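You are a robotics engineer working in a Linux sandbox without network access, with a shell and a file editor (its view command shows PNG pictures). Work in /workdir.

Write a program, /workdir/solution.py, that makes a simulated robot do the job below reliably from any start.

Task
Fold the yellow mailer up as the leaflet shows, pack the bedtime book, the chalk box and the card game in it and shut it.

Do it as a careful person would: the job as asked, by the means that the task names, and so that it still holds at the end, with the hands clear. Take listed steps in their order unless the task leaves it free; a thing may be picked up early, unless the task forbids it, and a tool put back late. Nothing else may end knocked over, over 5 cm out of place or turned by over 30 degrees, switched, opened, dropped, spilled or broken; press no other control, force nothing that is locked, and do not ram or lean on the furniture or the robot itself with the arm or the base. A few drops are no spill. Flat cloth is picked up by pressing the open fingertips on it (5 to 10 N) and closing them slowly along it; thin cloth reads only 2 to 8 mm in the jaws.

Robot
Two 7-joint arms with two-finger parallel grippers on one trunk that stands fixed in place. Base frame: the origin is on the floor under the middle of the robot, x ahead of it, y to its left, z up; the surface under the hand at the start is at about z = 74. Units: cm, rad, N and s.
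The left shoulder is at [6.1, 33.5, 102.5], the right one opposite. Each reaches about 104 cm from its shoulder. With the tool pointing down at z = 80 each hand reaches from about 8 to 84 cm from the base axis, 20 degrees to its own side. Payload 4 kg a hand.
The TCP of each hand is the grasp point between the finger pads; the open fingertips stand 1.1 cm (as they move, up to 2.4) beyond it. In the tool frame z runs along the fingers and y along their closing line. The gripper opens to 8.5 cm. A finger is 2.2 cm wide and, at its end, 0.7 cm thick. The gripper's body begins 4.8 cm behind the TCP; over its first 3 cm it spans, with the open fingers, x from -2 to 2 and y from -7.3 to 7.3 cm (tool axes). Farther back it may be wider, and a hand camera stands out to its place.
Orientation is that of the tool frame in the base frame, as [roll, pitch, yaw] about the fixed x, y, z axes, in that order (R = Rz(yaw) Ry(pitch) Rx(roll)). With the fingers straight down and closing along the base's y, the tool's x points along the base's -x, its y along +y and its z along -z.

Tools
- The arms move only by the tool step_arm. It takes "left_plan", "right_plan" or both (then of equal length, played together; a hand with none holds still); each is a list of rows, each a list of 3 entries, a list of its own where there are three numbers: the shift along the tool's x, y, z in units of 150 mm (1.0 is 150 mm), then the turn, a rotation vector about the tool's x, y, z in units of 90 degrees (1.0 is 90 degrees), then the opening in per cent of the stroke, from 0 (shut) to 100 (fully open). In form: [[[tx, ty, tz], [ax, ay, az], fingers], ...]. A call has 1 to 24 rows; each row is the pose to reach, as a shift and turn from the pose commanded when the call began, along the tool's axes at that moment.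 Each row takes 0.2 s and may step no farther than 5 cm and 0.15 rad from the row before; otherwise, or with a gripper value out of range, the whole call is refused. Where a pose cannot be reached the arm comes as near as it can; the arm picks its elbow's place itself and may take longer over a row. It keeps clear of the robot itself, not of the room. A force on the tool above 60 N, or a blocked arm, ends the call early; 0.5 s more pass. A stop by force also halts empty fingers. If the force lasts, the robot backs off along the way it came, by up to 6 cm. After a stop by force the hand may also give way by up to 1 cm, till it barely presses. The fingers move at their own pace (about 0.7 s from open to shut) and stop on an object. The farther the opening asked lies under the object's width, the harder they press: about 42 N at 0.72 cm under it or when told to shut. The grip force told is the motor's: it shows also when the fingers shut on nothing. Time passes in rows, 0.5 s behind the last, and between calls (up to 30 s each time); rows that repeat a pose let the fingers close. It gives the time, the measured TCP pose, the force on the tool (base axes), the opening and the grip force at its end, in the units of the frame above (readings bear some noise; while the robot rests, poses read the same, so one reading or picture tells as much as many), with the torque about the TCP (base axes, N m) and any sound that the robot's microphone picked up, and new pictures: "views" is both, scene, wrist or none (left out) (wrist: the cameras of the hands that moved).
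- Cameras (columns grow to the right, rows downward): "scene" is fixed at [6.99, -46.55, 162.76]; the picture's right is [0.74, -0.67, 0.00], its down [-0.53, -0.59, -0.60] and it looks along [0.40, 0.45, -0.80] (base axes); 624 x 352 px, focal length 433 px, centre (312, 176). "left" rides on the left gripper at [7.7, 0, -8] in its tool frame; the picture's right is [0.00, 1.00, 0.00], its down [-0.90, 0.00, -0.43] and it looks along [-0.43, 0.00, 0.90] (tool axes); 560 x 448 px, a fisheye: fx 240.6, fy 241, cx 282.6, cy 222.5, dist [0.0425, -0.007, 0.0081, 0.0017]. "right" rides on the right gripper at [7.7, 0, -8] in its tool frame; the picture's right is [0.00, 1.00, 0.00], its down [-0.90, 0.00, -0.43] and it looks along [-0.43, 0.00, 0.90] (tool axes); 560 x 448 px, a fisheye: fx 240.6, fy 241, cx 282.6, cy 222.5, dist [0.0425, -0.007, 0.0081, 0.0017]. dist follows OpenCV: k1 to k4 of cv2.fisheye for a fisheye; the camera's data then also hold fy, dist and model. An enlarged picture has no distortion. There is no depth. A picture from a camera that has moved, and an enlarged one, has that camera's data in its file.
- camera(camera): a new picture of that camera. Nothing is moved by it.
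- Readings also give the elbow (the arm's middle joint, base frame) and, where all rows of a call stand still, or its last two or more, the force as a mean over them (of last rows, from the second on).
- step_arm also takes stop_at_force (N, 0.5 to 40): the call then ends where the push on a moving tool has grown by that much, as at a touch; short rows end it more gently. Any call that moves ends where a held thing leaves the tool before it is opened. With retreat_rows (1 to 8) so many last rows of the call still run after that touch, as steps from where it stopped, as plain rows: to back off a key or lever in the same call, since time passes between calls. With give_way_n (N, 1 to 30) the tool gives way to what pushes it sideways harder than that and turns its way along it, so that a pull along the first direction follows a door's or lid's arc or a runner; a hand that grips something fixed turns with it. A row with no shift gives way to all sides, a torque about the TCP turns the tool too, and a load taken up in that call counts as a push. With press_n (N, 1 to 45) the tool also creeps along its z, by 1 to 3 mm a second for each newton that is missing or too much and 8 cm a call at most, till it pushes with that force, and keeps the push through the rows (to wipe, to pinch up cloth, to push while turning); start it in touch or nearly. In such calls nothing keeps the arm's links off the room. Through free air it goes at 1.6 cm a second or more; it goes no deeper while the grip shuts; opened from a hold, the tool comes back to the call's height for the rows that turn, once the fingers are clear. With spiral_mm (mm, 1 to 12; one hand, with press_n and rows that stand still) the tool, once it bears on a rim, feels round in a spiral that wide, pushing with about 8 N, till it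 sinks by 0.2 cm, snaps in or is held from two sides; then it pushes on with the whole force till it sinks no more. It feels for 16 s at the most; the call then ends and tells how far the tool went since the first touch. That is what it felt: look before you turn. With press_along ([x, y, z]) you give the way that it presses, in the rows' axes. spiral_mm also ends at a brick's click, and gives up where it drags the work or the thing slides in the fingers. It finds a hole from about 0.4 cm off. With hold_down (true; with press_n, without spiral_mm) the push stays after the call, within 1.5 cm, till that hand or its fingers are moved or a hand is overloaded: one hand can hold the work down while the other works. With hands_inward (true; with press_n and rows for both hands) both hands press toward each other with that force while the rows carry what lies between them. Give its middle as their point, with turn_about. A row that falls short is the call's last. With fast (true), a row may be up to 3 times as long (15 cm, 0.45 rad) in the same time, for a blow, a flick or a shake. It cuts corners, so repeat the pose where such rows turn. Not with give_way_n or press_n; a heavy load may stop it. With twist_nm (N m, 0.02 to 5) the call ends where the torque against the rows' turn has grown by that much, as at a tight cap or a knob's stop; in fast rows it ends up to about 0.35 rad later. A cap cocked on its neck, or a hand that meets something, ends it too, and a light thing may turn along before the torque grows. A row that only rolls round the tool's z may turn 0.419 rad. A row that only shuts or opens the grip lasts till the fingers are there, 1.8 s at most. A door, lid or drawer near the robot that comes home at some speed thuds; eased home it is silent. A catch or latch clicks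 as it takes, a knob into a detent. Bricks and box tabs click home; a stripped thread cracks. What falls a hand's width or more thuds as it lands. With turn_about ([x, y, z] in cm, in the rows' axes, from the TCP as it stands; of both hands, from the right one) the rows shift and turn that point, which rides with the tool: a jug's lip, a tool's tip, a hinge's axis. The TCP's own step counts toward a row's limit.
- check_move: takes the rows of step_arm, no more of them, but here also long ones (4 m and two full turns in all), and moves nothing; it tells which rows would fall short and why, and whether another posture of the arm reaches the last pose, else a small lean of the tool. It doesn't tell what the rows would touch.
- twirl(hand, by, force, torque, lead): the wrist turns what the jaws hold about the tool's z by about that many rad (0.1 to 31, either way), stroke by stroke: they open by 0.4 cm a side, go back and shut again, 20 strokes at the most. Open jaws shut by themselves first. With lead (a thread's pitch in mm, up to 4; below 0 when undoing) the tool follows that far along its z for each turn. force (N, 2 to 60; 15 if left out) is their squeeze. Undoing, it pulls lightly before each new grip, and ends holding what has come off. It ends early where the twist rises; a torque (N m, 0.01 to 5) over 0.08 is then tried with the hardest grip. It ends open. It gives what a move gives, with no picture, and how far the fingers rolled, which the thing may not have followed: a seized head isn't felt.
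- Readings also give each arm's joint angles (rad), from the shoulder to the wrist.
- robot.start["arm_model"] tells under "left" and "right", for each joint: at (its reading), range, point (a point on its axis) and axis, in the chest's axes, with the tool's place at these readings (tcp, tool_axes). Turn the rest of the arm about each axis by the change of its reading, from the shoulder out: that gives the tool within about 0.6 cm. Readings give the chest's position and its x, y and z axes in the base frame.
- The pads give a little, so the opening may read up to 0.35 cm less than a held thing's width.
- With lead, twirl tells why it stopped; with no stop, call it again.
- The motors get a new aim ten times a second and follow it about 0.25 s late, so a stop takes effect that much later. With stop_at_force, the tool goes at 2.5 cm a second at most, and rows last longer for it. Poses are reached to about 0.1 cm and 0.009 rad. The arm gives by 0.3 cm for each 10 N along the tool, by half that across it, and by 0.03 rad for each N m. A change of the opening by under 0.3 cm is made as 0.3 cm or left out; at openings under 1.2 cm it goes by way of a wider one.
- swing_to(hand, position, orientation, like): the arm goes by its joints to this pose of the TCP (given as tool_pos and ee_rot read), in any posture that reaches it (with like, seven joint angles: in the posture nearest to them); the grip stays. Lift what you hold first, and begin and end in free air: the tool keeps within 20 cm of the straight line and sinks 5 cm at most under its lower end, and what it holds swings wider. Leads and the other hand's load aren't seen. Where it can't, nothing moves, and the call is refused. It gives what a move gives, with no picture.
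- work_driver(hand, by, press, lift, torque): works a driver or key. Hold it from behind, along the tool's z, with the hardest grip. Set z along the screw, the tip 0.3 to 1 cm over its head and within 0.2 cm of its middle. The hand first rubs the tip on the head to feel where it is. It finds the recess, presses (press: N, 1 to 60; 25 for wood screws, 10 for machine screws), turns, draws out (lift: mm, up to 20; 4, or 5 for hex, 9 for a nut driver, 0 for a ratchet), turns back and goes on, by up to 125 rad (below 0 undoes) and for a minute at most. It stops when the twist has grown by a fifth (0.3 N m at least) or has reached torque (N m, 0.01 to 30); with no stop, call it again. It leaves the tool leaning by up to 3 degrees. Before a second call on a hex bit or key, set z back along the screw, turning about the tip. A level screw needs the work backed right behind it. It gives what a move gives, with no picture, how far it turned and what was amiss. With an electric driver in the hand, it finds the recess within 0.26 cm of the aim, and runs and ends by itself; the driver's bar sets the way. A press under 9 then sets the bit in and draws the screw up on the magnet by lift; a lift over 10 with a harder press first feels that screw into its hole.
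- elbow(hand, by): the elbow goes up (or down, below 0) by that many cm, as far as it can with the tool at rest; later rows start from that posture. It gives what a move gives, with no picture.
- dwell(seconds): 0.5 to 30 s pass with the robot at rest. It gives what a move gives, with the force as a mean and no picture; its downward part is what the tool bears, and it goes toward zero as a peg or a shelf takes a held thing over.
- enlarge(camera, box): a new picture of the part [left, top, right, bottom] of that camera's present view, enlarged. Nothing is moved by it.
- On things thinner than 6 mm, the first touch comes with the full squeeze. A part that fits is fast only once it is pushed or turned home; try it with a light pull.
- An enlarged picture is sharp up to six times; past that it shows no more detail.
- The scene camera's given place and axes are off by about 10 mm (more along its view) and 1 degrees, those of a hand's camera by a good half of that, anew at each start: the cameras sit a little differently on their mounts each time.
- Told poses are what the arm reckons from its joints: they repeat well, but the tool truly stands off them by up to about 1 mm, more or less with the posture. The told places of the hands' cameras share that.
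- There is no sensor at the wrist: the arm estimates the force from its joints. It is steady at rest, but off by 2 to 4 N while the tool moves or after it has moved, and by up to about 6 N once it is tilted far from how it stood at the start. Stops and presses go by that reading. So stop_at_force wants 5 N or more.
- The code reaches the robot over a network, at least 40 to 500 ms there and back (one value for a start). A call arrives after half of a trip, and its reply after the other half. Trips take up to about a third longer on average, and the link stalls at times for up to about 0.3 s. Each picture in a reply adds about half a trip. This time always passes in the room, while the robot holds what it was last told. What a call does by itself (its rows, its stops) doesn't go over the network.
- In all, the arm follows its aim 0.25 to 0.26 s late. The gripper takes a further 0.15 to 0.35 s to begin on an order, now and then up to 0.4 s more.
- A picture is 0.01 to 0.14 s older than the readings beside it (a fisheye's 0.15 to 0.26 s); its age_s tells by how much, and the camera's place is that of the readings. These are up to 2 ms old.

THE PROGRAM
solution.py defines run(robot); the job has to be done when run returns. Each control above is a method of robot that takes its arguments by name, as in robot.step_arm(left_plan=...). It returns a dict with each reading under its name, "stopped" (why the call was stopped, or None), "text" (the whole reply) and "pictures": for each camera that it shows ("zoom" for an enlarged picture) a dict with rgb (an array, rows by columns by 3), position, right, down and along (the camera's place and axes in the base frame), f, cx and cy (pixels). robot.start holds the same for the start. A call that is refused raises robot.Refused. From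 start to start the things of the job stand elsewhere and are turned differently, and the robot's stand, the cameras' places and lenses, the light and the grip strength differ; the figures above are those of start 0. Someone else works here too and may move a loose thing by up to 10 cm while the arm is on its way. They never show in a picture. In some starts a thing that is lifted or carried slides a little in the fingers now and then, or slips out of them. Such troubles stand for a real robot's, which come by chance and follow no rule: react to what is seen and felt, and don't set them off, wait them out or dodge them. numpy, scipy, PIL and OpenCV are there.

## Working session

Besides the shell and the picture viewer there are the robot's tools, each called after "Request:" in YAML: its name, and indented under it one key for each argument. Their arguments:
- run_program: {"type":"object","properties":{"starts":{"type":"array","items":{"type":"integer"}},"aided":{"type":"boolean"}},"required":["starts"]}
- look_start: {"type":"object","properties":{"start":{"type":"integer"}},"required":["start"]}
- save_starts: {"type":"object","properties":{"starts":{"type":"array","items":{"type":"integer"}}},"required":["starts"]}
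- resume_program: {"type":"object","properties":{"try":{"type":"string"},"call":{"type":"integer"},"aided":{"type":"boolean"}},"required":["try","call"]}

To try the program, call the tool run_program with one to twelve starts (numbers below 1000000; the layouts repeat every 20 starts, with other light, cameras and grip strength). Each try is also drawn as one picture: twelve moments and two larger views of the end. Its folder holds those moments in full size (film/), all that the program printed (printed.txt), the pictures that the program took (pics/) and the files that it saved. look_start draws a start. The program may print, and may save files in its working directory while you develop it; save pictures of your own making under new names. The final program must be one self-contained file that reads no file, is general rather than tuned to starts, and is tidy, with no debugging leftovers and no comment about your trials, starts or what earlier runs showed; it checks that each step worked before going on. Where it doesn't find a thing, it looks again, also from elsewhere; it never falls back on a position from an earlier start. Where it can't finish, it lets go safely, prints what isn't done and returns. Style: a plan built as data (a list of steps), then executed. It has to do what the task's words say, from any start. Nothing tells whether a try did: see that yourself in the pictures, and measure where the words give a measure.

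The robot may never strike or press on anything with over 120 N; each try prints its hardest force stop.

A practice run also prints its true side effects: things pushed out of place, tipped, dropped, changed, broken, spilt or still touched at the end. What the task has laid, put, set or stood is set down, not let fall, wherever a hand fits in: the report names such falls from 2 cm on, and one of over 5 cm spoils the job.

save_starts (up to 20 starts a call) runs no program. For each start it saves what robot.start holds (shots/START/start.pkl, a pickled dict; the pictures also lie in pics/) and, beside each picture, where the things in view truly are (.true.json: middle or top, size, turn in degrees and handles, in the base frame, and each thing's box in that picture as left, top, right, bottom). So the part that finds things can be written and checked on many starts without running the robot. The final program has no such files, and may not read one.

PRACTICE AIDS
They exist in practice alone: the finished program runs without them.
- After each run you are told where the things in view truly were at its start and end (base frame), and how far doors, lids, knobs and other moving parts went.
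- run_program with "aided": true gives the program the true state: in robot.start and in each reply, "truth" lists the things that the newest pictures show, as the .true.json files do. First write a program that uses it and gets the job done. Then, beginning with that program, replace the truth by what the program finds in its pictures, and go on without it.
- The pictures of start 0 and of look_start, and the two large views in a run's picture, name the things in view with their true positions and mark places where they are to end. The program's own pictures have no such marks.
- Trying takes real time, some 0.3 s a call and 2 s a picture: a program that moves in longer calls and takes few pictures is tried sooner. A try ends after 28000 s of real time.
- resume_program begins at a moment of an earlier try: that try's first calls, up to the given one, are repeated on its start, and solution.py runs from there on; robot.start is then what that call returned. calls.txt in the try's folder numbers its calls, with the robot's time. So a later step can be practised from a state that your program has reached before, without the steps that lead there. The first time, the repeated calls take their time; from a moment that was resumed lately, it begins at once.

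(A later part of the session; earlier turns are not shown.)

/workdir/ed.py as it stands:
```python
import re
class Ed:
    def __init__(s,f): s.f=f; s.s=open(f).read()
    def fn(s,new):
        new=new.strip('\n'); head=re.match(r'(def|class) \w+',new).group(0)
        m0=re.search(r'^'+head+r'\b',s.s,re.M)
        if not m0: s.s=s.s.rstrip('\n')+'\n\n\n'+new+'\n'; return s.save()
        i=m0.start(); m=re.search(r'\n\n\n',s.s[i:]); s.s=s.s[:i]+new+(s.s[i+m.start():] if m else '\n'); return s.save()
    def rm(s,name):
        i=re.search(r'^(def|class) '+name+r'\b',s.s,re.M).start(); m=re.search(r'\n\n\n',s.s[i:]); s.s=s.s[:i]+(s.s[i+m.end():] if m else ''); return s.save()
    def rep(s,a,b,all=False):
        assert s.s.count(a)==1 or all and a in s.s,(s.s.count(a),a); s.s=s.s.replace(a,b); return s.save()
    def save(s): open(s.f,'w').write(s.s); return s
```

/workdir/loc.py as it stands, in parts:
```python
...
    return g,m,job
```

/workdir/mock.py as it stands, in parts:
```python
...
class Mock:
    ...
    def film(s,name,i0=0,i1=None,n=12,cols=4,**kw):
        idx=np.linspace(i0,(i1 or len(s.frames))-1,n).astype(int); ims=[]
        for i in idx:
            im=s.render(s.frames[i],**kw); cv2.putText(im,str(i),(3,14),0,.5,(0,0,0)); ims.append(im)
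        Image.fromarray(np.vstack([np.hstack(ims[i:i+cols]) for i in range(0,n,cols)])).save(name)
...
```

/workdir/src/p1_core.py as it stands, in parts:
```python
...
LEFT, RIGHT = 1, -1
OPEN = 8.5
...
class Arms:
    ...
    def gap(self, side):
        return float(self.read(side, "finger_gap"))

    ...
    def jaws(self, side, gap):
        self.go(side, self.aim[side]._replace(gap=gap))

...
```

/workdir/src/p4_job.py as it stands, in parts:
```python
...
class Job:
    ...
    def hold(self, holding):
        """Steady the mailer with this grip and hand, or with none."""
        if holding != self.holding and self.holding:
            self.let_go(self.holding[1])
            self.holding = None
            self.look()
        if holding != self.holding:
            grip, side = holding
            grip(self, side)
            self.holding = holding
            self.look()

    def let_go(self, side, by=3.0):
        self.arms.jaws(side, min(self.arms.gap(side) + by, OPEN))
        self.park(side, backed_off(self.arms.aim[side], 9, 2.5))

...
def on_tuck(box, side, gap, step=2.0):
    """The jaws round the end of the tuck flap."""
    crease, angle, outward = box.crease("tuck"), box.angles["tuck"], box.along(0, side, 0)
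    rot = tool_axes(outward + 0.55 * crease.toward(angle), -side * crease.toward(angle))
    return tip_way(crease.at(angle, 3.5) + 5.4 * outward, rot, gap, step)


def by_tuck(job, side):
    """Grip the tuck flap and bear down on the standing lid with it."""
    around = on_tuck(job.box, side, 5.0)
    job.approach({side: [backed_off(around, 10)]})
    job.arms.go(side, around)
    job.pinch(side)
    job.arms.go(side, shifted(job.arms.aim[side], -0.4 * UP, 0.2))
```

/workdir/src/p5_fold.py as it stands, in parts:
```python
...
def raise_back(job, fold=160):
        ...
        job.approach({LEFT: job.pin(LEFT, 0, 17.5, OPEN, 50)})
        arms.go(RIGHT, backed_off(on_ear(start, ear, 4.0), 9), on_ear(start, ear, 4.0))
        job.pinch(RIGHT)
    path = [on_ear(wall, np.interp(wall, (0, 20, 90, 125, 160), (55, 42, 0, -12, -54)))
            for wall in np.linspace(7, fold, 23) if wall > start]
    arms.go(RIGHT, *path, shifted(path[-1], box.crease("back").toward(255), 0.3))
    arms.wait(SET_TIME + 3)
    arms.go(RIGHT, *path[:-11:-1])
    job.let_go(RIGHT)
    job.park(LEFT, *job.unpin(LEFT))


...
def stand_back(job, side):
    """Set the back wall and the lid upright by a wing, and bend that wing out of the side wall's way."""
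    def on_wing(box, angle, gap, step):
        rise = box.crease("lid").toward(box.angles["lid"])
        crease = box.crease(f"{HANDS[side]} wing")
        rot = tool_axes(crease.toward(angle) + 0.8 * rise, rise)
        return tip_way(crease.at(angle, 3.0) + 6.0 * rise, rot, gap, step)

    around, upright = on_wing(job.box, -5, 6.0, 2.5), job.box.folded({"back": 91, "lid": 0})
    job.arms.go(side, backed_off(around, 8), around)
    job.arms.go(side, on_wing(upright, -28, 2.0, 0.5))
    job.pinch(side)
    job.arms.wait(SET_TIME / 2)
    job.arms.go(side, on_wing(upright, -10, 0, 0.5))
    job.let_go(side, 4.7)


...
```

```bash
    job.arms.go(side, backed_off(pushing(-35), 8), pushing(-35, 2.5))
    job.arms.go(side, *map(pushing, np.linspace(-35, 85, 11)), *map(squeezing, np.linspace(100, fold, 10)))
    job.arms.wait(SET_TIME + 2)
    job.park(side, *map(squeezing, np.linspace(fold, 80, 10)), backed_off(squeezing(80), 8, 3.0))


def shut(job, fold=118):
    """Lower the lid with a finger on it and one on the tuck flap, steer the flap in, and press the lid home.

    The right hand stands behind the mailer meanwhile, so that it doesn't slide away."""
    arms, box = job.arms, job.box
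    lid, tuck = box.angles["lid"], box.angles["tuck"]
    pressing, backing = job.axes((0, 0.7, 1), (0, -1, 0)), job.axes((0.42, -0.9, 1), (1, 0, 0))

    def claw(lid, tuck, step=0.6, clear=0.0):
        crease = box.folded({"back": 90, "lid": lid}).crease("tuck")
        on_lid, on_flap = crease.at(0, -4.3, CARD / 2), crease.at(tuck, 4.3, CARD / 2)
        lean = max(-12, lid + tuck / 2 - 90)
        away = box.along(-sin(lean), 0, cos(lean))
        rot = tool_axes(away + box.along(0, 0.7, 0), box.along(0, -1, 0))
        pad = on_flap + (0.63 + clear) * away + box.along(0, -0.9, 0)
        return tip_way(pad, rot, np.linalg.norm(on_lid - on_flap), step, box.along(-1, 0, 0))

    def clawing(start, end, count, step=0.6):
        return [claw(*pair, step) for pair in np.linspace(start, end, count)]

    above = claw(lid, tuck, 4.0, 3.0)
    job.approach({LEFT: [shifted(above, box.along(0, 18, 2)), above]})
    arms.go(LEFT, claw(lid, tuck, 1.0), *clawing((lid, tuck + 2), (42, tuck + 2), 10, 1.0))
    arms.go(RIGHT, job.tip((9, -14, 14), backing, 0), job.tip((9, 1, 12), backing, 0),
            job.tip((9, 1, 4), backing, 0, 2.5), job.tip((7.35, 1, 4), backing, 0, 0.5))
    arms.go(LEFT, *clawing((42, tuck + 2), (46, fold), 10))
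    arms.go(LEFT, *clawing((46, fold), (63, fold - 4), 6))
    arms.go(LEFT, *clawing((63, fold - 4), (68, 70), 6), *clawing((68, 70), (90, 5), 9))
    arms.wait(SET_TIME / 2)
    arms.go(LEFT, shifted(arms.aim[LEFT], 3 * UP, 1.0))
    arms.go(LEFT, job.tip((-4.3, -0.9, 11), pressing, 0))
    arms.go(LEFT, job.tip((-4.3, -0.9, 7.3), pressing, 0, 0.4))
    arms.wait(SET_TIME / 2)
    job.park(LEFT, job.tip((-4.3, -0.9, 11), pressing, 0, 0.6), job.tip((-4.3, 4, 18), pressing, 0))
    job.park(RIGHT, job.tip((9.35, 1, 4), backing, 0, 1.0), job.tip((9.35, 1, 18), backing, 0))
E
cat > src/p8_plan.py <<'E'


# ---------------------------------------------------------------- the plan

# A step: what it is for, what to call, how the mailer is steadied, the folds that it leaves,
# and the least angle that the first of them has to keep.
Step = namedtuple("Step", "aim action args holding folds least", defaults=((), None, {}, None))
TRIES = 4


def ear_step(side, wall):
    name = f"{HANDS[side]} {wall} ear"
    return Step(f"fold in the {name}", fold_ear, (side, wall), (by_front, -side), {name: 87}, 68)


def side_step(side):
    hand = HANDS[side]
    folds = {f"{hand} inner": 95, f"{hand} top": 85, f"{hand} outer": 89.7,
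             f"{hand} front ear": 90, f"{hand} back ear": 90, "front": 90, "back": 89.3}
    return Step(f"fold and lock the {hand} wall", fold_side, (side,), (by_front, -side), folds, 90)


def wing_step(side):
    name = f"{HANDS[side]} wing"
    return Step(f"fold in the {name}", fold_wing, (side,), (by_tuck, -side), {name: 95}, 88)


PLAN = [
    Step("find the blank", survey),
    Step("lay the blank square", square),
    Step("raise the front wall", raise_front, (), None, {"front": 91, "left front ear": -34, "right front ear": -34}, 78),
    Step("raise the back wall", raise_back, (), None, {"back": 88, "left back ear": -15, "right back ear": -15}, 78),
    *[ear_step(side, wall) for side in (LEFT, RIGHT) for wall in ("back", "front")],
    Step("set the back wall upright", stand_back, (RIGHT,), (by_front, LEFT), {"back": 88, "right wing": -10}, 83),
    side_step(RIGHT),
    side_step(LEFT),
    Step("bring the mailer within both hands' reach", slide, (BOTH_REACH,), (by_front, RIGHT)),
    *[Step(f"pack the {gift.name}", pack, (gift, level)) for level, gift in enumerate((BOOK, CHALK, CARDS))],
    Step("fold the tuck flap", bend_tuck, (), (by_front, LEFT), {"tuck": 75, "lid": -3}, 60),
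    wing_step(LEFT),
    wing_step(RIGHT),
    Step("shut the lid", shut, (), None, {"lid": 91, "tuck": 88}, 86),
]


def check(job, step):
    """See that the step's fold has kept."""
    views = job.look()
    for name in list(step.folds)[:1]:
        hidden = name.endswith(("ear", "wing"))
        angle = flap_angle(job.box, views[step.args[0]], name) if hidden else job.box.angles[name]
        if angle < step.least:
            raise Failed(f"the fold stands at {angle:.0f} degrees")


def carry_out(job, step):
    """Do a step, anew from clear hands if it goes wrong. Returns whether it is done."""
    job.pending = step.folds
    for job.attempt in range(TRIES):
        try:
            if job.attempt:
                job.recover()
            job.hold(step.holding)
            step.action(job, *step.args)
            check(job, step)
        except (Failed, job.robot.Refused) as trouble:
            print(f"{step.aim}: {trouble}")
        else:
            job.folds.update(step.folds)
            return True
    return False


def run(robot):
    job = Job(robot)
    for number, step in enumerate(PLAN):
        if not carry_out(job, step):
            job.clear_hands()
            print("Not done: " + "; ".join(left.aim for left in PLAN[number:]) + ".")
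            return
    print("The mailer is folded, packed and shut.")
E
python3 - <<'E'
from ed import Ed
e=Ed('src/p1_core.py')
e.rep('''        self.aim = {}
''','''        self.aim = {}
        self.clicks = 0
''').rep('self.last = self.robot.step_arm(**call)','self.note(self.robot.step_arm(**call))').rep('self.last = self.robot.dwell(seconds=seconds)','self.note(self.robot.dwell(seconds=seconds))')
e.rep('''    def read(self''','''    def note(self, reply):
        self.last = reply
        self.clicks += sum(line.count("click") for line in re.findall(r"heard:.*", reply["text"]))

    def read(self''')
e.rep('''

    def shifted(self, side, shift, step=4.0):
        return self.aim[side]._replace(pos=self.aim[side].pos + shift, step=step)''','')
E
cat > src/dev.py <<'E'


# ---------------------------------------------------------------- DEV
import builtins,sys,pickle
np.set_printoptions(precision=1,suppress=True,linewidth=200)
if 'LOCAL' not in globals():
    _log=open('log.txt','w')
    def print(*a,**k): builtins.print(*a,**k,file=_log,flush=True)
def _short(n): return n.replace('yellow mailer ','').replace('lid wing','wing').replace('wall top','top').replace(' wall','').replace(' flap','')
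def _ab(k): return ''.join(w[0] for w in k.split())
_T={}; _fresh=set()
def truth_update(r):
    for x in r.get('truth') or []: _T[x['name']]=x; _fresh.add(_short(x['name']))
    return {x['name']:x for x in r.get('truth') or []}
def truth_box():
    m=_T['yellow mailer']
    return Mailer((*m['centre'][:2],74.0),(m['yaw']+90+90)%180-90,{_short(k):x['now'] for k,x in _T.items() if 'now' in x and k.startswith('yellow')})
def box_text(b):
    return '(%.1f %.1f %.1f) '%(*b.origin[:2],b.yaw)+' '.join('%s=%d'%(_ab(k),round(v)) for k,v in b.angles.items() if abs(v)>1.5)
_prev={}
class Spy:
    def __init__(s,r): s.r=r; s.n=0; s.start=r.start; s.Refused=r.Refused; truth_update(r.start)
    def __getattr__(s,name):
        def call(**k):
            r=getattr(s.r,name)(**k); s.n+=1
            if name!='camera': _fresh.clear()
            t=truth_update(r)
            if name=='camera' and 'LOCAL' not in globals():
                p=dict(r['pictures'][k['camera']]); p['rgb']=cv2.imencode('.png',p['rgb'])[1]
                pickle.dump(dict(n=s.n,cam=k['camera'],pic=p,truth=dict(_T),fresh=list(t)),open('looks.pkl','ab'))
            if name!='camera':
                f=sys._getframe(1)
                while f.f_code.co_name in('play','move','go','together','jaws','wait','post','park','approach','pinch'): f=f.f_back
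                now={_ab(_short(k)):x['now'] for k,x in t.items() if 'now' in x}
                m=_T.get('yellow mailer')
                for w,e in(('back',1),('front',-1)):
                    x=t.get('yellow mailer right %s ear'%w) or t.get('yellow mailer left %s ear'%w)
                    if m and x and w[0] not in now:
                        d=turn(UP,m['yaw']+90).T@x['axis']*(e if 'left' in x['name'] else -e); now[w[0]]=(np.degrees(np.arctan2(d[2],e*d[0]))+30)%360-30
                ch=' '.join('%s=%d'%(k,v) for k,v in now.items() if abs(v-_prev.get(k,0))>1.5)
                _prev.update({k:v for k,v in now.items() if abs(v-_prev.get(k,0))>1.5}); m=t.get('yellow mailer')
                for g in('bedtime book','chalk box','card game','gift tray'):
                    if g in t and np.linalg.norm(np.subtract(t[g]['centre'],_prev.get(g,0)))>.3: _prev[g]=t[g]['centre']; ch+=' %s%s y%d t%d'%(g[:4],t[g]['centre'],t[g]['yaw'],t[g].get('tilt',0))
                extra=[l for l in r['text'].split('\n') if l and not l.startswith(('left_','right_','chest','clock')) and 'joints allow' not in l]
                print('[%d] %s:%d t%.0f'%(s.n,f.f_code.co_name,f.f_lineno-f.f_code.co_firstlineno,r['clock']),*['%s%s g%.1f e%d'%(h[0].upper(),np.round(r[h+'_force']).astype(int),r[h+'_finger_gap'],r[h+'_elbow'][2]) for h in('left','right') if h+'_plan' in k or name!='step_arm'],
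                      '(%.1f %.1f %.1f %d t%d)'%(*m['centre'][:2],m['centre'][2]-74.1,m['yaw']+90,m['tilt']) if m else '',ch,'!%s'%extra if extra else '',s.r.report() if hasattr(s.r,'report') and 'LOCAL' in globals() else '')
            return r
        return call
_look=Job.look
def _dev_look(job):
    if 'LOCAL' in globals(): job.box=truth_box(); return {1:None,-1:None}
    V=_look(job); b=job.box; o=''
    if 'yellow mailer' in _T:
        tb=truth_box(); o='err %s %.1f '%((b.origin-tb.origin)[:2].round(2).tolist(),b.yaw-tb.yaw)+' '.join('%s %d/%d'%(_ab(k),b.angles[k],tb.angles[k]) for k in loose_creases(b,job.pending) if k in _fresh and abs(b.angles[k]-tb.angles[k])>3)
    else: o=' '.join('%s=%d'%(_ab(k),b.angles[k]) for k in loose_creases(b,job.pending))
    print('LOOK%d (%.1f %.1f %.1f) q%.2f'%(len(V),*b.origin[:2],b.yaw,agreement(b,list(V.values()))),o); return V
Job.look=_dev_look
_flap=flap_angle
def flap_angle(box,view,name):
    a=box.angles[name] if view is None else _flap(box,view,name); print('FLAP',name,a,truth_box().angles[name] if name in _fresh else ''); return a
_find=find_gift
def find_gift(view,gift,*a):
    s=_find(view,gift,*a); x=_T.get(gift.name) if gift.name in _fresh else None
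    print('GIFT',gift.name[:4],s and '%.2f %s %.0f'%s,'err %s'%(s.middle-x['centre']-.8*UP) if s and x else x and x['centre']); return s
_carry=carry_out
def carry_out(job,step):
    print('STEP',PLAN.index(step),step.aim); 
    if job.box and 'LOCAL' not in globals(): builtins.print(repr((PLAN.index(step),job.robot.n,[m.round(5).tolist() for m in job.mounts.values()],job.box.origin.round(2).tolist(),round(float(job.box.yaw),1),job.work_place.tolist())),file=open('states.txt','a'),flush=True)
    return _carry(job,step)
_run=run
def run(robot): _run(Spy(robot))
def resume(robot,state,last=99):
    job=Job(Spy(robot)); k,job.robot.n,m,o,yaw,wp=state; job.mounts=dict(zip(HANDS,map(np.array,m))); job.work_place=np.array(wp)
    for s in PLAN[:k]: job.folds.update(s.folds)
    job.box=Mailer(o,yaw,job.folds); job.holding=PLAN[k-1].holding; job.posts={s:job.arms.aim[s].pos for s in HANDS if not(job.holding and job.holding[1]==s)}
    if job.holding: job.arms.resync(job.holding[1],0)
    job.look()
    for s in PLAN[k:last+1]:
        if not carry_out(job,s): job.clear_hands(); print('Not done'); break
    return job
E
cat > build.sh <<'E'
#!/bin/sh
cat src/p[1-8]*.py src/dev.py $1 > solution.py; python3 -c "compile(open('solution.py').read(),'s','exec')"
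E
cat > loc.py <<'E'
import mock,numpy as np,glob
def load():
    g={'LOCAL':1}
    exec(compile(''.join(open(f).read() for f in sorted(glob.glob('src/p[1-8]*.py'))+['src/dev.py']),'sol','exec'),g); return g
def begin(k=0,preset={},refs={},**kw):
    g=load(); m=mock.Mock(**kw); job=g['Job'](g['Spy'](m)); job.box=g['truth_box'](); g['print']=lambda *a,**k:None
    job.post({s:[job.parked(s)] for s in(1,-1)})
    for s in g['PLAN'][:k]: job.folds.update(s.folds)
    m.preset({**job.folds,**preset},{**{n:a-2 for n,a in job.folds.items()},**refs}); job.arms.jaws(1,3.5); job.look(); m.frames=[]; job.work_place=job.box.origin
    g['print']=print
    return g,m,job
E
cat > t2.py <<'E'
from loc import *
import sys
g,m,job=begin(15,{h+n:90 for h in('left ','right ') for n in('top','inner')},c=(47.5,20.5),yaw=0,items=True,mut=0.3); g['TRIES']=1
for s in g['PLAN'][15:]:
    if not g['carry_out'](job,s): break
m.film('pics/m.png',n=20,az=215,el=25,dist=75,at=[0,0,12])
E
./build.sh; time python3 t2.py | cut -c1-220
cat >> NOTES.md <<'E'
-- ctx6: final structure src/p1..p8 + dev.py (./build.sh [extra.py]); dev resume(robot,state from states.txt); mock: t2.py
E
```

```text
STEP 15 fold the tuck flap
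[3] by_front:3 t6 L[0 0 0] g5.0 e136 (47.5 20.5 0.0 0 t0)   #9  
[4] by_front:4 t8 L[0 0 0] g5.0 e132 (47.5 20.5 0.0 0 t0)   #15  
[5] by_front:5 t9 L[0 0 0] g0.3 e132 (47.5 20.5 0.0 0 t0)   #18 La pad/front=6 Lb pad/front=6 
[6] bend_tuck:8 t11 R[0 0 0] g5.0 e125 (47.5 20.5 0.0 0 t0)   #28  
[7] bend_tuck:9 t12 R[0 0 0] g0.3 e125 (47.5 20.5 0.0 0 t0)   #31 Ra pad/tuck=8 Rb pad/tuck=8 
[8] bend_tuck:10 t16 R[0 3 6] g0.3 e107 (47.6 20.4 0.1 0 t0) b=87 l=-19 t=129  #49 Ra pad/tuck=15 Rb pad/tuck=18 L top/L back ear=2 R top/R back ear=2 
[9] bend_tuck:11 t22 L[ 1 -2  0] g0.3 e132 R[0 2 6] g0.3 e107 (47.6 20.4 0.0 0 t0)   #50 Ra pad/tuck=9 Rb pad/tuck=8 
[10] bend_tuck:12 t24 R[ 0  0 -1] g0.3 e119 (47.5 20.4 0.1 0 t0) l=1 t=74  #60 L top/L back ear=0 R top/R back ear=0 
[11] let_go:1 t24 R[0 0 0] g1.9 e119 (47.5 20.5 0.0 0 t0) l=-3  #63  
[12] let_go:2 t28 R[0 0 0] g8.5 e133 (47.5 20.5 0.0 0 t0)   #79  
STEP 16 fold in the left wing
[13] let_go:1 t29 L[0 0 0] g3.3 e132 (47.5 20.5 0.0 0 t0)   #82  
[14] let_go:2 t31 L[0 0 0] g8.5 e135 (47.5 20.5 0.0 0 t0)   #93  
[15] by_tuck:3 t33 R[0 0 0] g5.0 e125 (47.5 20.5 0.0 0 t0)   #104  
[16] by_tuck:4 t35 R[0 0 0] g5.0 e123 (47.5 20.5 0.0 0 t0)   #111  
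[17] by_tuck:5 t36 R[ 0  0 -1] g0.3 e123 (47.6 20.4 0.1 0 t0)   #114 Ra pad/tuck=7 Rb pad/tuck=8 
[18] by_tuck:6 t36 R[0 0 5] g0.3 e123 (47.6 20.4 0.0 0 t0) b=90 l=-5  #118 Ra pad/tuck=17 Rb pad/tuck=11 
[19] fold_wing:15 t39 L[0 0 0] g6.5 e112 (47.6 20.4 0.0 0 t0) l=-7  #130 back/L inner=0 back/R inner=0 
[20] fold_wing:16 t43 L[-1  5 -1] g1.8 e119 (47.4 20.1 0.0 0 t0) b=88 l=-3 lw=159  #153 La step/L wing=1 La pad/L wing=5 Lb pad/lid=3 
[21] fold_wing:17 t51 L[0 4 0] g1.8 e119 R[ 0 -3  3] g0.3 e123 (47.5 20.1 0.0 0 t0) b=90 l=-5  #154 Ra pad/tuck=10 Rb pad/tuck=9 
[22] fold_wing:18 t55 L[0 0 0] g8.5 e135 (47.4 20.4 0.0 0 t0) l=-7 t=76 lw=95  #173 Ra pad/tuck=18 Rb pad/tuck=13 back/L inner=0 back/R inner=0 
FLAP left wing 95 95
STEP 17 fold in the right wing
[23] let_go:1 t56 R[0 0 0] g3.3 e123 (47.4 20.4 0.0 0 t0) l=-5  #176  
[24] let_go:2 t59 R[0 0 0] g8.5 e130 (47.4 20.4 0.0 0 t0)   #191  
[25] by_tuck:3 t63 L[0 0 0] g5.0 e130 (47.4 20.4 0.0 0 t0)   #209  
[26] by_tuck:4 t64 L[-1  1  2] g5.0 e129 (48.0 19.6 0.2 -1 t2) b=87 l=4 lw=110  #216 Lb pad/L wing=4 L top/L back ear=2 R top/R back ear=2 Lb step/L wing=2 
[27] by_tuck:5 t65 L[ 1  0 10] g0.3 e129 (48.2 19.2 0.1 -1 t0) b=89 l=-6 t=79 lw=95  #219 La pad/tuck=17 Lb pad/tuck=15 
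[28] by_tuck:6 t66 L[ 1  0 13] g0.3 e129 (48.2 19.2 0.0 -1 t0) b=91 l=-9 t=82  #223 La pad/tuck=21 back/L inner=0 back/R inner=0 
[29] fold_wing:15 t69 R[0 0 0] g6.5 e101 (48.2 19.2 0.0 -1 t0)   #235 La pad/tuck=38 Lb pad/tuck=23 
[30] fold_wing:16 t73 R[-1 -4  2] g1.8 e104 (48.1 19.2 0.1 -1 t0) rw=160  #258 Rb step/R wing=2 Rb pad/R wing=7 Ra pad/lid=2 
[31] fold_wing:17 t81 L[ 2  1 14] g0.3 e129 R[ 0 -3  0] g1.8 e104 (48.2 19.2 0.1 -1 t0)   #259 La pad/tuck=21 Lb pad/tuck=14 Rb pad/R wing=3 
[32] fold_wing:18 t85 R[0 0 0] g8.5 e134 (48.1 19.2 0.0 -1 t0) rw=96  #278 Ra pad/lid=6 La pad/tuck=37 Lb pad/tuck=22 
FLAP right wing 96 96
STEP 18 shut the lid
[33] let_go:1 t86 L[0 0 1] g3.3 e129 (48.1 19.2 0.0 -1 t0) b=88 l=-2 t=76  #281 Lb step/L wing=1 
[34] let_go:2 t90 L[0 0 0] g8.5 e134 (48.1 19.2 0.0 -1 t0) lw=93  #303  
[35] shut:21 t92 L[0 0 0] g7.0 e134 (48.1 19.2 0.0 -1 t0)   #313  
[36] shut:22 t97 L[0 0 2] g6.9 e136 (48.1 19.2 0.0 -1 t0) b=91 l=40 t=79  #337 La pad/tuck=1 L outer/L back ear=0 R outer/R back ear=0 L back ear/L inner=0 R back ear/R inner=0 back/L inner=0 back/R inner=0 Lb pad/lid=2 
[37] shut:23 t102 R[0 0 0] g0.0 e115 (48.1 19.2 0.0 -1 t0)   #363  
[38] shut:25 t105 L[-2  0  2] g4.7 e137 (48.2 19.2 0.0 -1 t0) l=47 t=114  #375 La pad/tuck=3 Ra pad/back=2 Rb pad/back=1 
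[39] shut:26 t107 L[-2  0  1] g4.9 e129 (48.2 19.2 0.0 -1 t0) l=63 t=110  #388  {'left j4': 2.43}
[40] shut:27 t111 L[1 0 2] g8.5 e134 (47.9 19.0 0.0 -1 t0) f=87 l=89 t=91  #405 back/L inner=1 back/R inner=1 Lb pad/lid=8 front/tuck=1 L top/L front ear=5 R top/R front ear=5 L back ear/L inner=0 R back ear/R inner=0 {'
[41] shut:28 t114 L[1 0 2] g8.5 e134 R[0 0 0] g0.0 e115 (47.9 19.0 0.0 -1 t0)   #406 Lb pad/lid=2 
[42] shut:29 t115 L[0 0 0] g8.5 e136 (47.9 19.0 0.0 -1 t0)   #411  
[43] shut:30 t115 L[0 0 0] g4.3 e136 (47.9 19.0 0.0 -1 t0)   #414  
[44] shut:31 t118 L[ 0  0 14] g-0.0 e134 (47.9 19.0 0.0 -1 t0) l=91 t=88  #426 Lb pad/lid=14 base/tuck=5 
[45] shut:32 t121 L[ 0  0 14] g-0.0 e134 R[0 0 0] g0.0 e115 (47.9 19.0 0.0 -1 t0) rw=94  #427  
[46] shut:33 t124 L[0 0 0] g8.5 e134 (47.9 19.0 0.0 -1 t0)   #445 base/tuck=1 Lb pad/lid=2 
[47] shut:34 t128 R[0 0 0] g8.5 e136 (47.9 19.0 0.0 -1 t0)   #465  
real	0m20.709s
user	0m20.731s
sys	0m0.084s
```

```bash
cd /workdir && python3 - <<'E'
from ed import Ed
e=Ed('src/p4_job.py')
e.rep('''    def let_go(self, side, by=3.0):
        self.arms.jaws(side, min(self.arms.gap(side) + by, OPEN))
''','''    def let_go(self, side, gap):
        self.arms.jaws(side, gap)
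''').rep('''        if holding != self.holding and self.holding:
            self.let_go(self.holding[1])
''','''        if holding != self.holding and self.holding:
            grip, side = self.holding
            self.let_go(side, 1.6 if grip is by_tuck else 3.5)
''').rep('around = on_tuck(job.box, side, 5.0)','around = on_tuck(job.box, side, 3.0)')
Ed('src/p5_fold.py').rep('job.let_go(RIGHT)','job.let_go(RIGHT, 3.5)').rep('job.let_go(side, 4.7)','job.let_go(side, 5.0)')
E
cat > t1.py <<'E'
from loc import *
import sys
g,m,job=begin(2,c=(46,24),yaw=0); g['TRIES']=1; g['Arms'].clicks=0
for s in g['PLAN'][2:12]:
    g['carry_out'](job,s); job.folds.update(s.folds)
m.film('pics/m.png',n=20,az=215,el=25,dist=75,at=[0,0,12])
E
./build.sh; (python3 t2.py | cut -c1-170 | sed -n '26,37p') ; python3 t1.py | grep -v "^\[" 
```

```text
[24] let_go:2 t59 R[0 0 0] g8.5 e130 (47.5 20.4 0.0 0 t0)   #191  
[25] by_tuck:3 t63 L[0 0 0] g3.0 e130 (47.5 20.4 0.0 0 t0)   #209  
[26] by_tuck:4 t64 L[0 0 0] g3.0 e129 (47.5 20.4 0.0 0 t0)   #216  
[27] by_tuck:5 t65 L[0 0 0] g0.3 e129 (47.5 20.4 0.0 0 t0)   #219 La pad/tuck=7 Lb pad/tuck=7 
[28] by_tuck:6 t66 L[0 0 7] g0.3 e129 (47.5 20.4 0.0 0 t0)   #223 La pad/tuck=11 
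[29] fold_wing:15 t68 R[0 0 0] g6.5 e101 (47.5 20.4 0.0 0 t0)   #235 La pad/tuck=17 Lb pad/tuck=14 back/L inner=0 back/R inner=0 
[30] fold_wing:16 t73 R[-1 -5 -1] g1.8 e104 (47.4 20.7 0.0 -1 t0) l=-3 rw=159  #258 Rb step/R wing=1 Rb pad/R wing=7 Ra pad/lid=3 
[31] fold_wing:17 t81 L[0 2 6] g0.3 e129 R[ 0 -4  0] g1.8 e104 (47.5 20.6 0.0 0 t0) l=-5  #259 La pad/tuck=11 Lb pad/tuck=9 Rb pad/R wing=3 
[32] fold_wing:18 t85 R[0 0 0] g8.5 e133 (47.4 20.4 0.0 0 t0) rw=96  #278 Ra pad/lid=6 La pad/tuck=17 Lb pad/tuck=14 back/L inner=0 back/R inner=0 
FLAP right wing 96 96
STEP 18 shut the lid
[33] let_go:1 t85 L[0 0 0] g1.6 e129 (47.4 20.4 0.0 0 t0)   #281  
STEP 2 raise the front wall
STEP 3 raise the back wall
STEP 4 fold in the left back ear
FLAP left back ear 88 88
STEP 5 fold in the left front ear
FLAP left front ear 90 90
STEP 6 fold in the right back ear
FLAP right back ear 87 87
STEP 7 fold in the right front ear
FLAP right front ear 90 90
STEP 8 set the back wall upright
STEP 9 fold and lock the right wall
fold and lock the right wall: the tabs have not clicked
STEP 10 fold and lock the left wall
fold and lock the left wall: the tabs have not clicked
STEP 11 bring the mailer within both hands' reach
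```

Request:
run_program:
  starts: [11,16,13,18]
  aided: true

```text
start 11: the program ran to its end; ended at 880 s after 375 calls; force stops 0; side effects: none; picture: runs/041_start11/film.png
truly, at the start (base frame, cm): yellow mailer middle [51.1, 26.1, 74.1], turned -133.0 degrees; bedtime book middle [65.0, -14.9, 75.3], turned 169.0 degrees; yellow mailer inside top [51.4, 25.9, 74.3], turned -133.0 degrees; chalk box middle [56.4, -13.2, 75.3], turned 79.0 degrees; card game middle [47.8, -11.5, 75.3], turned 79.0 degrees; yellow mailer left outer wall middle [60.3, 36.1, 74.1], turned to 0.0 degrees (shut 90.0, open 0.0); gift tray middle [56.4, -13.2, 74.5], turned 79.0 degrees; yellow mailer left front ear middle [52.3, 41.7, 74.1], turned to -0.0 degrees (shut 90.0, open 0.0); yellow mailer front wall middle [43.9, 32.8, 74.1], turned to 0.0 degrees (shut 90.0, open 0.0); yellow mailer left wall top middle [63.0, 39.0, 74.1], turned to 0.0 degrees (shut 90.0, open 0.0); yellow mailer left back ear middle [66.5, 28.6, 74.1], turned to 0.0 degrees (shut 90.0, open 0.0); yellow mailer back wall middle [58.3, 19.5, 74.1], turned to -0.0 degrees (shut 90.0, open 0.0); yellow mailer left inner wall middle [65.7, 41.9, 74.1], turned to 0.0 degrees (shut 90.0, open 0.0); yellow mailer right lid wing middle [57.6, 4.5, 74.1], turned to 0.0 degrees (shut 90.0, open 0.0); yellow mailer right outer wall middle [41.9, 16.2, 74.1], turned to 0.0 degrees (shut 90.0, open 0.0); yellow mailer right front ear middle [35.7, 23.7, 74.1], turned to -0.0 degrees (shut 90.0, open 0.0)
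truly, at the end (base frame, cm): yellow mailer left wall top middle [47.2, 29.9, 81.4], turned to 91.8 degrees (shut 90.0, open 0.0); yellow mailer right wall top middle [47.2, 10.8, 81.5], turned to 80.3 degrees (shut 90.0, open 0.0); yellow mailer left outer wall middle [47.2, 30.2, 77.8], turned to 89.6 degrees (shut 90.0, open 0.0); yellow mailer right outer wall middle [47.2, 10.5, 77.8], turned to 89.7 degrees (shut 90.0, open 0.0); yellow mailer left lid wing middle [47.3, 28.8, 78.5], turned to 94.9 degrees (shut 90.0, open 0.0); yellow mailer right lid wing middle [47.3, 11.9, 78.5], turned to 95.2 degrees (shut 90.0, open 0.0); yellow mailer left inner wall middle [47.2, 29.5, 77.8], turned to 87.7 degrees (shut 90.0, open 0.0); yellow mailer right inner wall middle [47.2, 11.2, 78.0], turned to 99.0 degrees (shut 90.0, open 0.0); gift tray middle [55.5, -13.0, 74.5], turned 79.0 degrees; yellow mailer lid middle [47.2, 20.4, 81.2], turned to 91.2 degrees (shut 90.0, open 0.0); yellow mailer front wall middle [41.0, 20.4, 77.8], turned to 89.3 degrees (shut 90.0, open 0.0); yellow mailer back wall middle [53.3, 20.3, 77.8], turned to 91.0 degrees (shut 90.0, open 0.0)
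truly, parts that move: yellow mailer left outer wall turns from 90 (shut) to 0 (open) degrees: 0 at the start, -3.4 to 90.3 on the way, 89.6 at the end; yellow mailer left front ear turns from 90 (shut) to 0 (open) degrees: -0 at the start, -60.7 to 153.2 on the way, 89.6 at the end; yellow mailer front wall turns from 90 (shut) to 0 (open) degrees: 0 at the start, 0 to 155.8 on the way, 89.3 at the end; yellow mailer left wall top turns from 90 (shut) to 0 (open) degrees: 0 at the start, -0.5 to 99.6 on the way, 91.8 at the end; yellow mailer left back ear turns from 90 (shut) to 0 (open) degrees: 0 at the start, -35.6 to 146.5 on the way, 89.6 at the end; yellow mailer back wall turns from 90 (shut) to 0 (open) degrees: -0 at the start, -0.4 to 91.1 on the way, 91 at the end; yellow mailer left inner wall turns from 90 (shut) to 0 (open) degrees: 0 at the start, 0 to 108.7 on the way, 87.7 at the end; yellow mailer right lid wing turns from 90 (shut) to 0 (open) degrees: 0 at the start, -27.3 to 161.6 on the way, 95.2 at the end

start 16: the program ran to its end; ended at 106 s after 68 calls; force stops 1, the hardest at 61 N; side effects: none; picture: runs/041_start16/film.png
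truly, at the start (base frame, cm): yellow mailer middle [55.3, 3.3, 74.1], turned -57.0 degrees; bedtime book middle [61.9, -30.4, 75.3], turned -13.0 degrees; yellow mailer inside top [55.7, 3.6, 74.3], turned -57.0 degrees; chalk box middle [70.4, -32.4, 75.3], turned -103.0 degrees; card game middle [79.0, -34.4, 75.3], turned -103.0 degrees; yellow mailer left front ear middle [40.5, 8.3, 74.1], turned to -0.0 degrees (shut 90.0, open 0.0); yellow mailer left outer wall middle [48.0, 14.7, 74.1], turned to 0.0 degrees (shut 90.0, open 0.0); yellow mailer front wall middle [47.1, -2.0, 74.1], turned to 0.0 degrees (shut 90.0, open 0.0); yellow mailer left wall top middle [45.8, 18.0, 74.1], turned to 0.0 degrees (shut 90.0, open 0.0); yellow mailer left inner wall middle [43.6, 21.3, 74.1], turned to 0.0 degrees (shut 90.0, open 0.0); yellow mailer left back ear middle [56.7, 18.9, 74.1], turned to 0.0 degrees (shut 90.0, open 0.0); yellow mailer back wall middle [63.6, 8.7, 74.1], turned to -0.0 degrees (shut 90.0, open 0.0); yellow mailer right front ear middle [53.9, -12.2, 74.1], turned to -0.0 degrees (shut 90.0, open 0.0); gift tray middle [70.4, -32.4, 74.5], turned -103.0 degrees; yellow mailer right outer wall middle [62.7, -8.0, 74.1], turned to 0.0 degrees (shut 90.0, open 0.0); yellow mailer left lid wing middle [65.4, 23.5, 74.1], turned to 0.0 degrees (shut 90.0, open 0.0)
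truly, at the end (base frame, cm): yellow mailer middle [53.9, 11.7, 74.2], turned -77.0 degrees; bedtime book middle [61.9, -30.4, 75.3], turned -13.0 degrees; yellow mailer inside top [54.3, 11.8, 74.3], turned -77.0 degrees; chalk box middle [70.4, -32.4, 75.3], turned -103.0 degrees; card game middle [79.0, -34.4, 75.3], turned -103.0 degrees; yellow mailer left front ear middle [41.8, 21.5, 74.2], turned to 0.0 degrees (shut 90.0, open 0.0); yellow mailer left wall top middle [50.1, 28.8, 74.2], turned to 0.2 degrees (shut 90.0, open 0.0); yellow mailer left inner wall middle [49.2, 32.6, 74.2], turned to 0.1 degrees (shut 90.0, open 0.0); yellow mailer left outer wall middle [51.0, 24.9, 74.1], turned to 0.0 degrees (shut 90.0, open 0.0); yellow mailer right inner wall middle [58.7, -9.2, 74.2], turned to 0.0 degrees (shut 90.0, open 0.0); yellow mailer right front ear middle [47.2, -2.4, 74.2], turned to 0.0 degrees (shut 90.0, open 0.0); yellow mailer right wall top middle [57.8, -5.3, 74.1], turned to 0.0 degrees (shut 90.0, open 0.0); yellow mailer front wall middle [44.4, 9.6, 74.2], turned to 0.0 degrees (shut 90.0, open 0.0); yellow mailer right outer wall middle [56.9, -1.5, 74.1], turned to -0.0 degrees (shut 90.0, open 0.0); yellow mailer left back ear middle [60.7, 25.8, 74.2], turned to 0.0 degrees (shut 90.0, open 0.0); gift tray middle [70.4, -32.4, 74.5], turned -103.0 degrees
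truly, parts that move: yellow mailer left front ear turns from 90 (shut) to 0 (open) degrees: -0 at the start, -0 to -0 on the way, 0 at the end; yellow mailer left outer wall turns from 90 (shut) to 0 (open) degrees: 0 at the start, 0 to 0 on the way, 0 at the end; yellow mailer front wall turns from 90 (shut) to 0 (open) degrees: 0 at the start, 0 to 0 on the way, 0 at the end; yellow mailer left wall top turns from 90 (shut) to 0 (open) degrees: 0 at the start, 0 to 0.2 on the way, 0.2 at the end; yellow mailer left inner wall turns from 90 (shut) to 0 (open) degrees: 0 at the start, 0 to 0.1 on the way, 0.1 at the end; yellow mailer left back ear turns from 90 (shut) to 0 (open) degrees: 0 at the start, 0 to 0 on the way, 0 at the end; yellow mailer back wall turns from 90 (shut) to 0 (open) degrees: -0 at the start, -0 to -0 on the way, 0 at the end; yellow mailer right front ear turns from 90 (shut) to 0 (open) degrees: -0 at the start, -0 to -0 on the way, 0 at the end

start 13: the program ran to its end; ended at 634 s after 284 calls; force stops 0; side effects: none; picture: runs/041_start13/film.png
truly, at the start (base frame, cm): yellow mailer middle [41.3, 15.1, 74.1], turned -125.0 degrees; bedtime book middle [31.9, -20.4, 75.3], turned -62.0 degrees; yellow mailer inside top [41.7, 14.9, 74.3], turned -125.0 degrees; chalk box middle [36.0, -28.2, 75.3], turned -152.0 degrees; card game middle [40.1, -36.0, 75.3], turned -152.0 degrees; gift tray middle [36.0, -28.2, 74.5], turned -152.0 degrees; yellow mailer back wall middle [49.4, 9.5, 74.1], turned to -0.0 degrees (shut 90.0, open 0.0); yellow mailer right back ear middle [42.3, -0.5, 74.1], turned to 0.0 degrees (shut 90.0, open 0.0); yellow mailer right outer wall middle [33.6, 4.0, 74.1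], turned to 0.0 degrees (shut 90.0, open 0.0); yellow mailer lid middle [57.3, 4.1, 74.1], turned to -0.0 degrees (shut 90.0, open 0.0); yellow mailer right lid wing middle [50.8, -5.4, 74.1], turned to 0.0 degrees (shut 90.0, open 0.0); yellow mailer left back ear middle [56.3, 19.7, 74.1], turned to 0.0 degrees (shut 90.0, open 0.0); yellow mailer right wall top middle [31.4, 0.8, 74.1], turned to 0.0 degrees (shut 90.0, open 0.0); yellow mailer front wall middle [33.3, 20.7, 74.1], turned to 0.0 degrees (shut 90.0, open 0.0); yellow mailer left outer wall middle [49.0, 26.2, 74.1], turned to 0.0 degrees (shut 90.0, open 0.0); yellow mailer right front ear middle [26.4, 10.6, 74.1], turned to -0.0 degrees (shut 90.0, open 0.0)
truly, at the end (base frame, cm): yellow mailer right wall top middle [47.4, 10.9, 81.5], turned to 81.9 degrees (shut 90.0, open 0.0); yellow mailer left wall top middle [47.4, 30.0, 81.5], turned to 89.1 degrees (shut 90.0, open 0.0); yellow mailer right outer wall middle [47.4, 10.6, 77.8], turned to 89.7 degrees (shut 90.0, open 0.0); yellow mailer left outer wall middle [47.4, 30.3, 77.8], turned to 89.6 degrees (shut 90.0, open 0.0); yellow mailer right lid wing middle [47.5, 12.0, 78.5], turned to 95.5 degrees (shut 90.0, open 0.0); yellow mailer left lid wing middle [47.5, 28.9, 78.5], turned to 95.9 degrees (shut 90.0, open 0.0); yellow mailer right inner wall middle [47.4, 11.3, 77.9], turned to 97.5 degrees (shut 90.0, open 0.0); yellow mailer left inner wall middle [47.4, 29.6, 77.9], turned to 90.3 degrees (shut 90.0, open 0.0); yellow mailer lid middle [47.4, 20.5, 81.2], turned to 91.2 degrees (shut 90.0, open 0.0); yellow mailer front wall middle [41.2, 20.5, 77.8], turned to 89.4 degrees (shut 90.0, open 0.0); yellow mailer back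 wall middle [53.5, 20.5, 77.8], turned to 91.0 degrees (shut 90.0, open 0.0); gift tray middle [36.0, -28.2, 74.5], turned -152.0 degrees
truly, parts that move: yellow mailer back wall turns from 90 (shut) to 0 (open) degrees: -0 at the start, -0.1 to 91.1 on the way, 91 at the end; yellow mailer right back ear turns from 90 (shut) to 0 (open) degrees: 0 at the start, -51.8 to 145.9 on the way, 89.6 at the end; yellow mailer right outer wall turns from 90 (shut) to 0 (open) degrees: 0 at the start, 0 to 90.3 on the way, 89.7 at the end; yellow mailer lid turns from 90 (shut) to 0 (open) degrees: -0 at the start, -14.3 to 91.2 on the way, 91.2 at the end; yellow mailer right lid wing turns from 90 (shut) to 0 (open) degrees: 0 at the start, -27.4 to 161.2 on the way, 95.5 at the end; yellow mailer left back ear turns from 90 (shut) to 0 (open) degrees: 0 at the start, -45 to 145.8 on the way, 89.6 at the end; yellow mailer right wall top turns from 90 (shut) to 0 (open) degrees: 0 at the start, 0 to 99.5 on the way, 81.9 at the end; yellow mailer front wall turns from 90 (shut) to 0 (open) degrees: 0 at the start, 0 to 158 on the way, 89.4 at the end

start 18: the program ran to its end; ended at 249 s after 111 calls; force stops 0; side effects: none; picture: runs/041_start18/film.png
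truly, at the start (base frame, cm): yellow mailer middle [49.5, 21.2, 74.1], turned -63.0 degrees; bedtime book middle [38.4, -9.3, 75.3], turned -18.0 degrees; yellow mailer inside top [49.8, 21.4, 74.3], turned -63.0 degrees; chalk box middle [46.7, -12.0, 75.3], turned -108.0 degrees; card game middle [55.1, -14.7, 75.3], turned -108.0 degrees; yellow mailer back wall middle [58.2, 25.7, 74.1], turned to -0.0 degrees (shut 90.0, open 0.0); yellow mailer left back ear middle [52.4, 36.6, 74.1], turned to 0.0 degrees (shut 90.0, open 0.0); yellow mailer left outer wall middle [43.3, 33.2, 74.1], turned to 0.0 degrees (shut 90.0, open 0.0); yellow mailer left wall top middle [41.4, 36.8, 74.1], turned to 0.0 degrees (shut 90.0, open 0.0); yellow mailer front wall middle [40.8, 16.7, 74.1], turned to 0.0 degrees (shut 90.0, open 0.0); yellow mailer left front ear middle [35.2, 27.7, 74.1], turned to -0.0 degrees (shut 90.0, open 0.0); yellow mailer lid middle [66.7, 30.2, 74.1], turned to -0.0 degrees (shut 90.0, open 0.0); yellow mailer left lid wing middle [61.5, 40.3, 74.1], turned to 0.0 degrees (shut 90.0, open 0.0); yellow mailer left inner wall middle [39.6, 40.2, 74.1], turned to 0.0 degrees (shut 90.0, open 0.0); yellow mailer right back ear middle [63.7, 14.8, 74.1], turned to 0.0 degrees (shut 90.0, open 0.0); yellow mailer right outer wall middle [55.7, 9.2, 74.1], turned to 0.0 degrees (shut 90.0, open 0.0)
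truly, at the end (base frame, cm): yellow mailer middle [47.0, 27.5, 74.1], turned -87.0 degrees; bedtime book middle [38.4, -9.3, 75.3], turned -18.0 degrees; yellow mailer inside top [47.4, 27.5, 74.3], turned -87.0 degrees; chalk box middle [46.7, -12.0, 75.3], turned -108.0 degrees; card game middle [55.1, -14.7, 75.3], turned -108.0 degrees; yellow mailer left front ear middle [43.2, 36.9, 77.7], turned to 89.0 degrees (shut 90.0, open 0.0); yellow mailer left lid wing middle [56.5, 39.3, 86.9], turned to 0.0 degrees (shut 90.0, open 0.0); yellow mailer left back ear middle [51.1, 37.6, 78.3], turned to 80.5 degrees (shut 90.0, open 0.0); yellow mailer front wall middle [40.9, 27.2, 77.8], turned to 89.7 degrees (shut 90.0, open 0.0); yellow mailer lid middle [57.0, 27.9, 86.9], turned to -0.3 degrees (shut 90.0, open 0.0); yellow mailer left outer wall middle [46.4, 41.0, 74.2], turned to 0.0 degrees (shut 90.0, open 0.0); yellow mailer right lid wing middle [57.5, 16.5, 86.9], turned to 0.0 degrees (shut 90.0, open 0.0); yellow mailer tuck flap middle [59.8, 28.0, 95.7], turned to -0.0 degrees (shut 90.0, open 0.0); yellow mailer left wall top middle [46.3, 44.9, 74.2], turned to -0.5 degrees (shut 90.0, open 0.0); yellow mailer left inner wall middle [46.1, 48.9, 74.2], turned to 0.5 degrees (shut 90.0, open 0.0); yellow mailer back wall middle [54.2, 27.8, 77.7], turned to 73.2 degrees (shut 90.0, open 0.0)
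truly, parts that move: yellow mailer back wall turns from 90 (shut) to 0 (open) degrees: -0 at the start, -0.1 to 87.7 on the way, 73.2 at the end; yellow mailer left back ear turns from 90 (shut) to 0 (open) degrees: 0 at the start, -31.5 to 143.6 on the way, 80.5 at the end; yellow mailer left outer wall turns from 90 (shut) to 0 (open) degrees: 0 at the start, -7.1 to 0.1 on the way, 0 at the end; yellow mailer left wall top turns from 90 (shut) to 0 (open) degrees: 0 at the start, -0.6 to 2.3 on the way, -0.5 at the end; yellow mailer front wall turns from 90 (shut) to 0 (open) degrees: 0 at the start, 0 to 156.3 on the way, 89.7 at the end; yellow mailer left front ear turns from 90 (shut) to 0 (open) degrees: -0 at the start, -62.3 to 151.5 on the way, 89 at the end; yellow mailer lid turns from 90 (shut) to 0 (open) degrees: -0 at the start, -0.4 to -0 on the way, -0.3 at the end; yellow mailer left lid wing turns from 90 (shut) to 0 (open) degrees: 0 at the start, 0 to 0 on the way, 0 at the end
```

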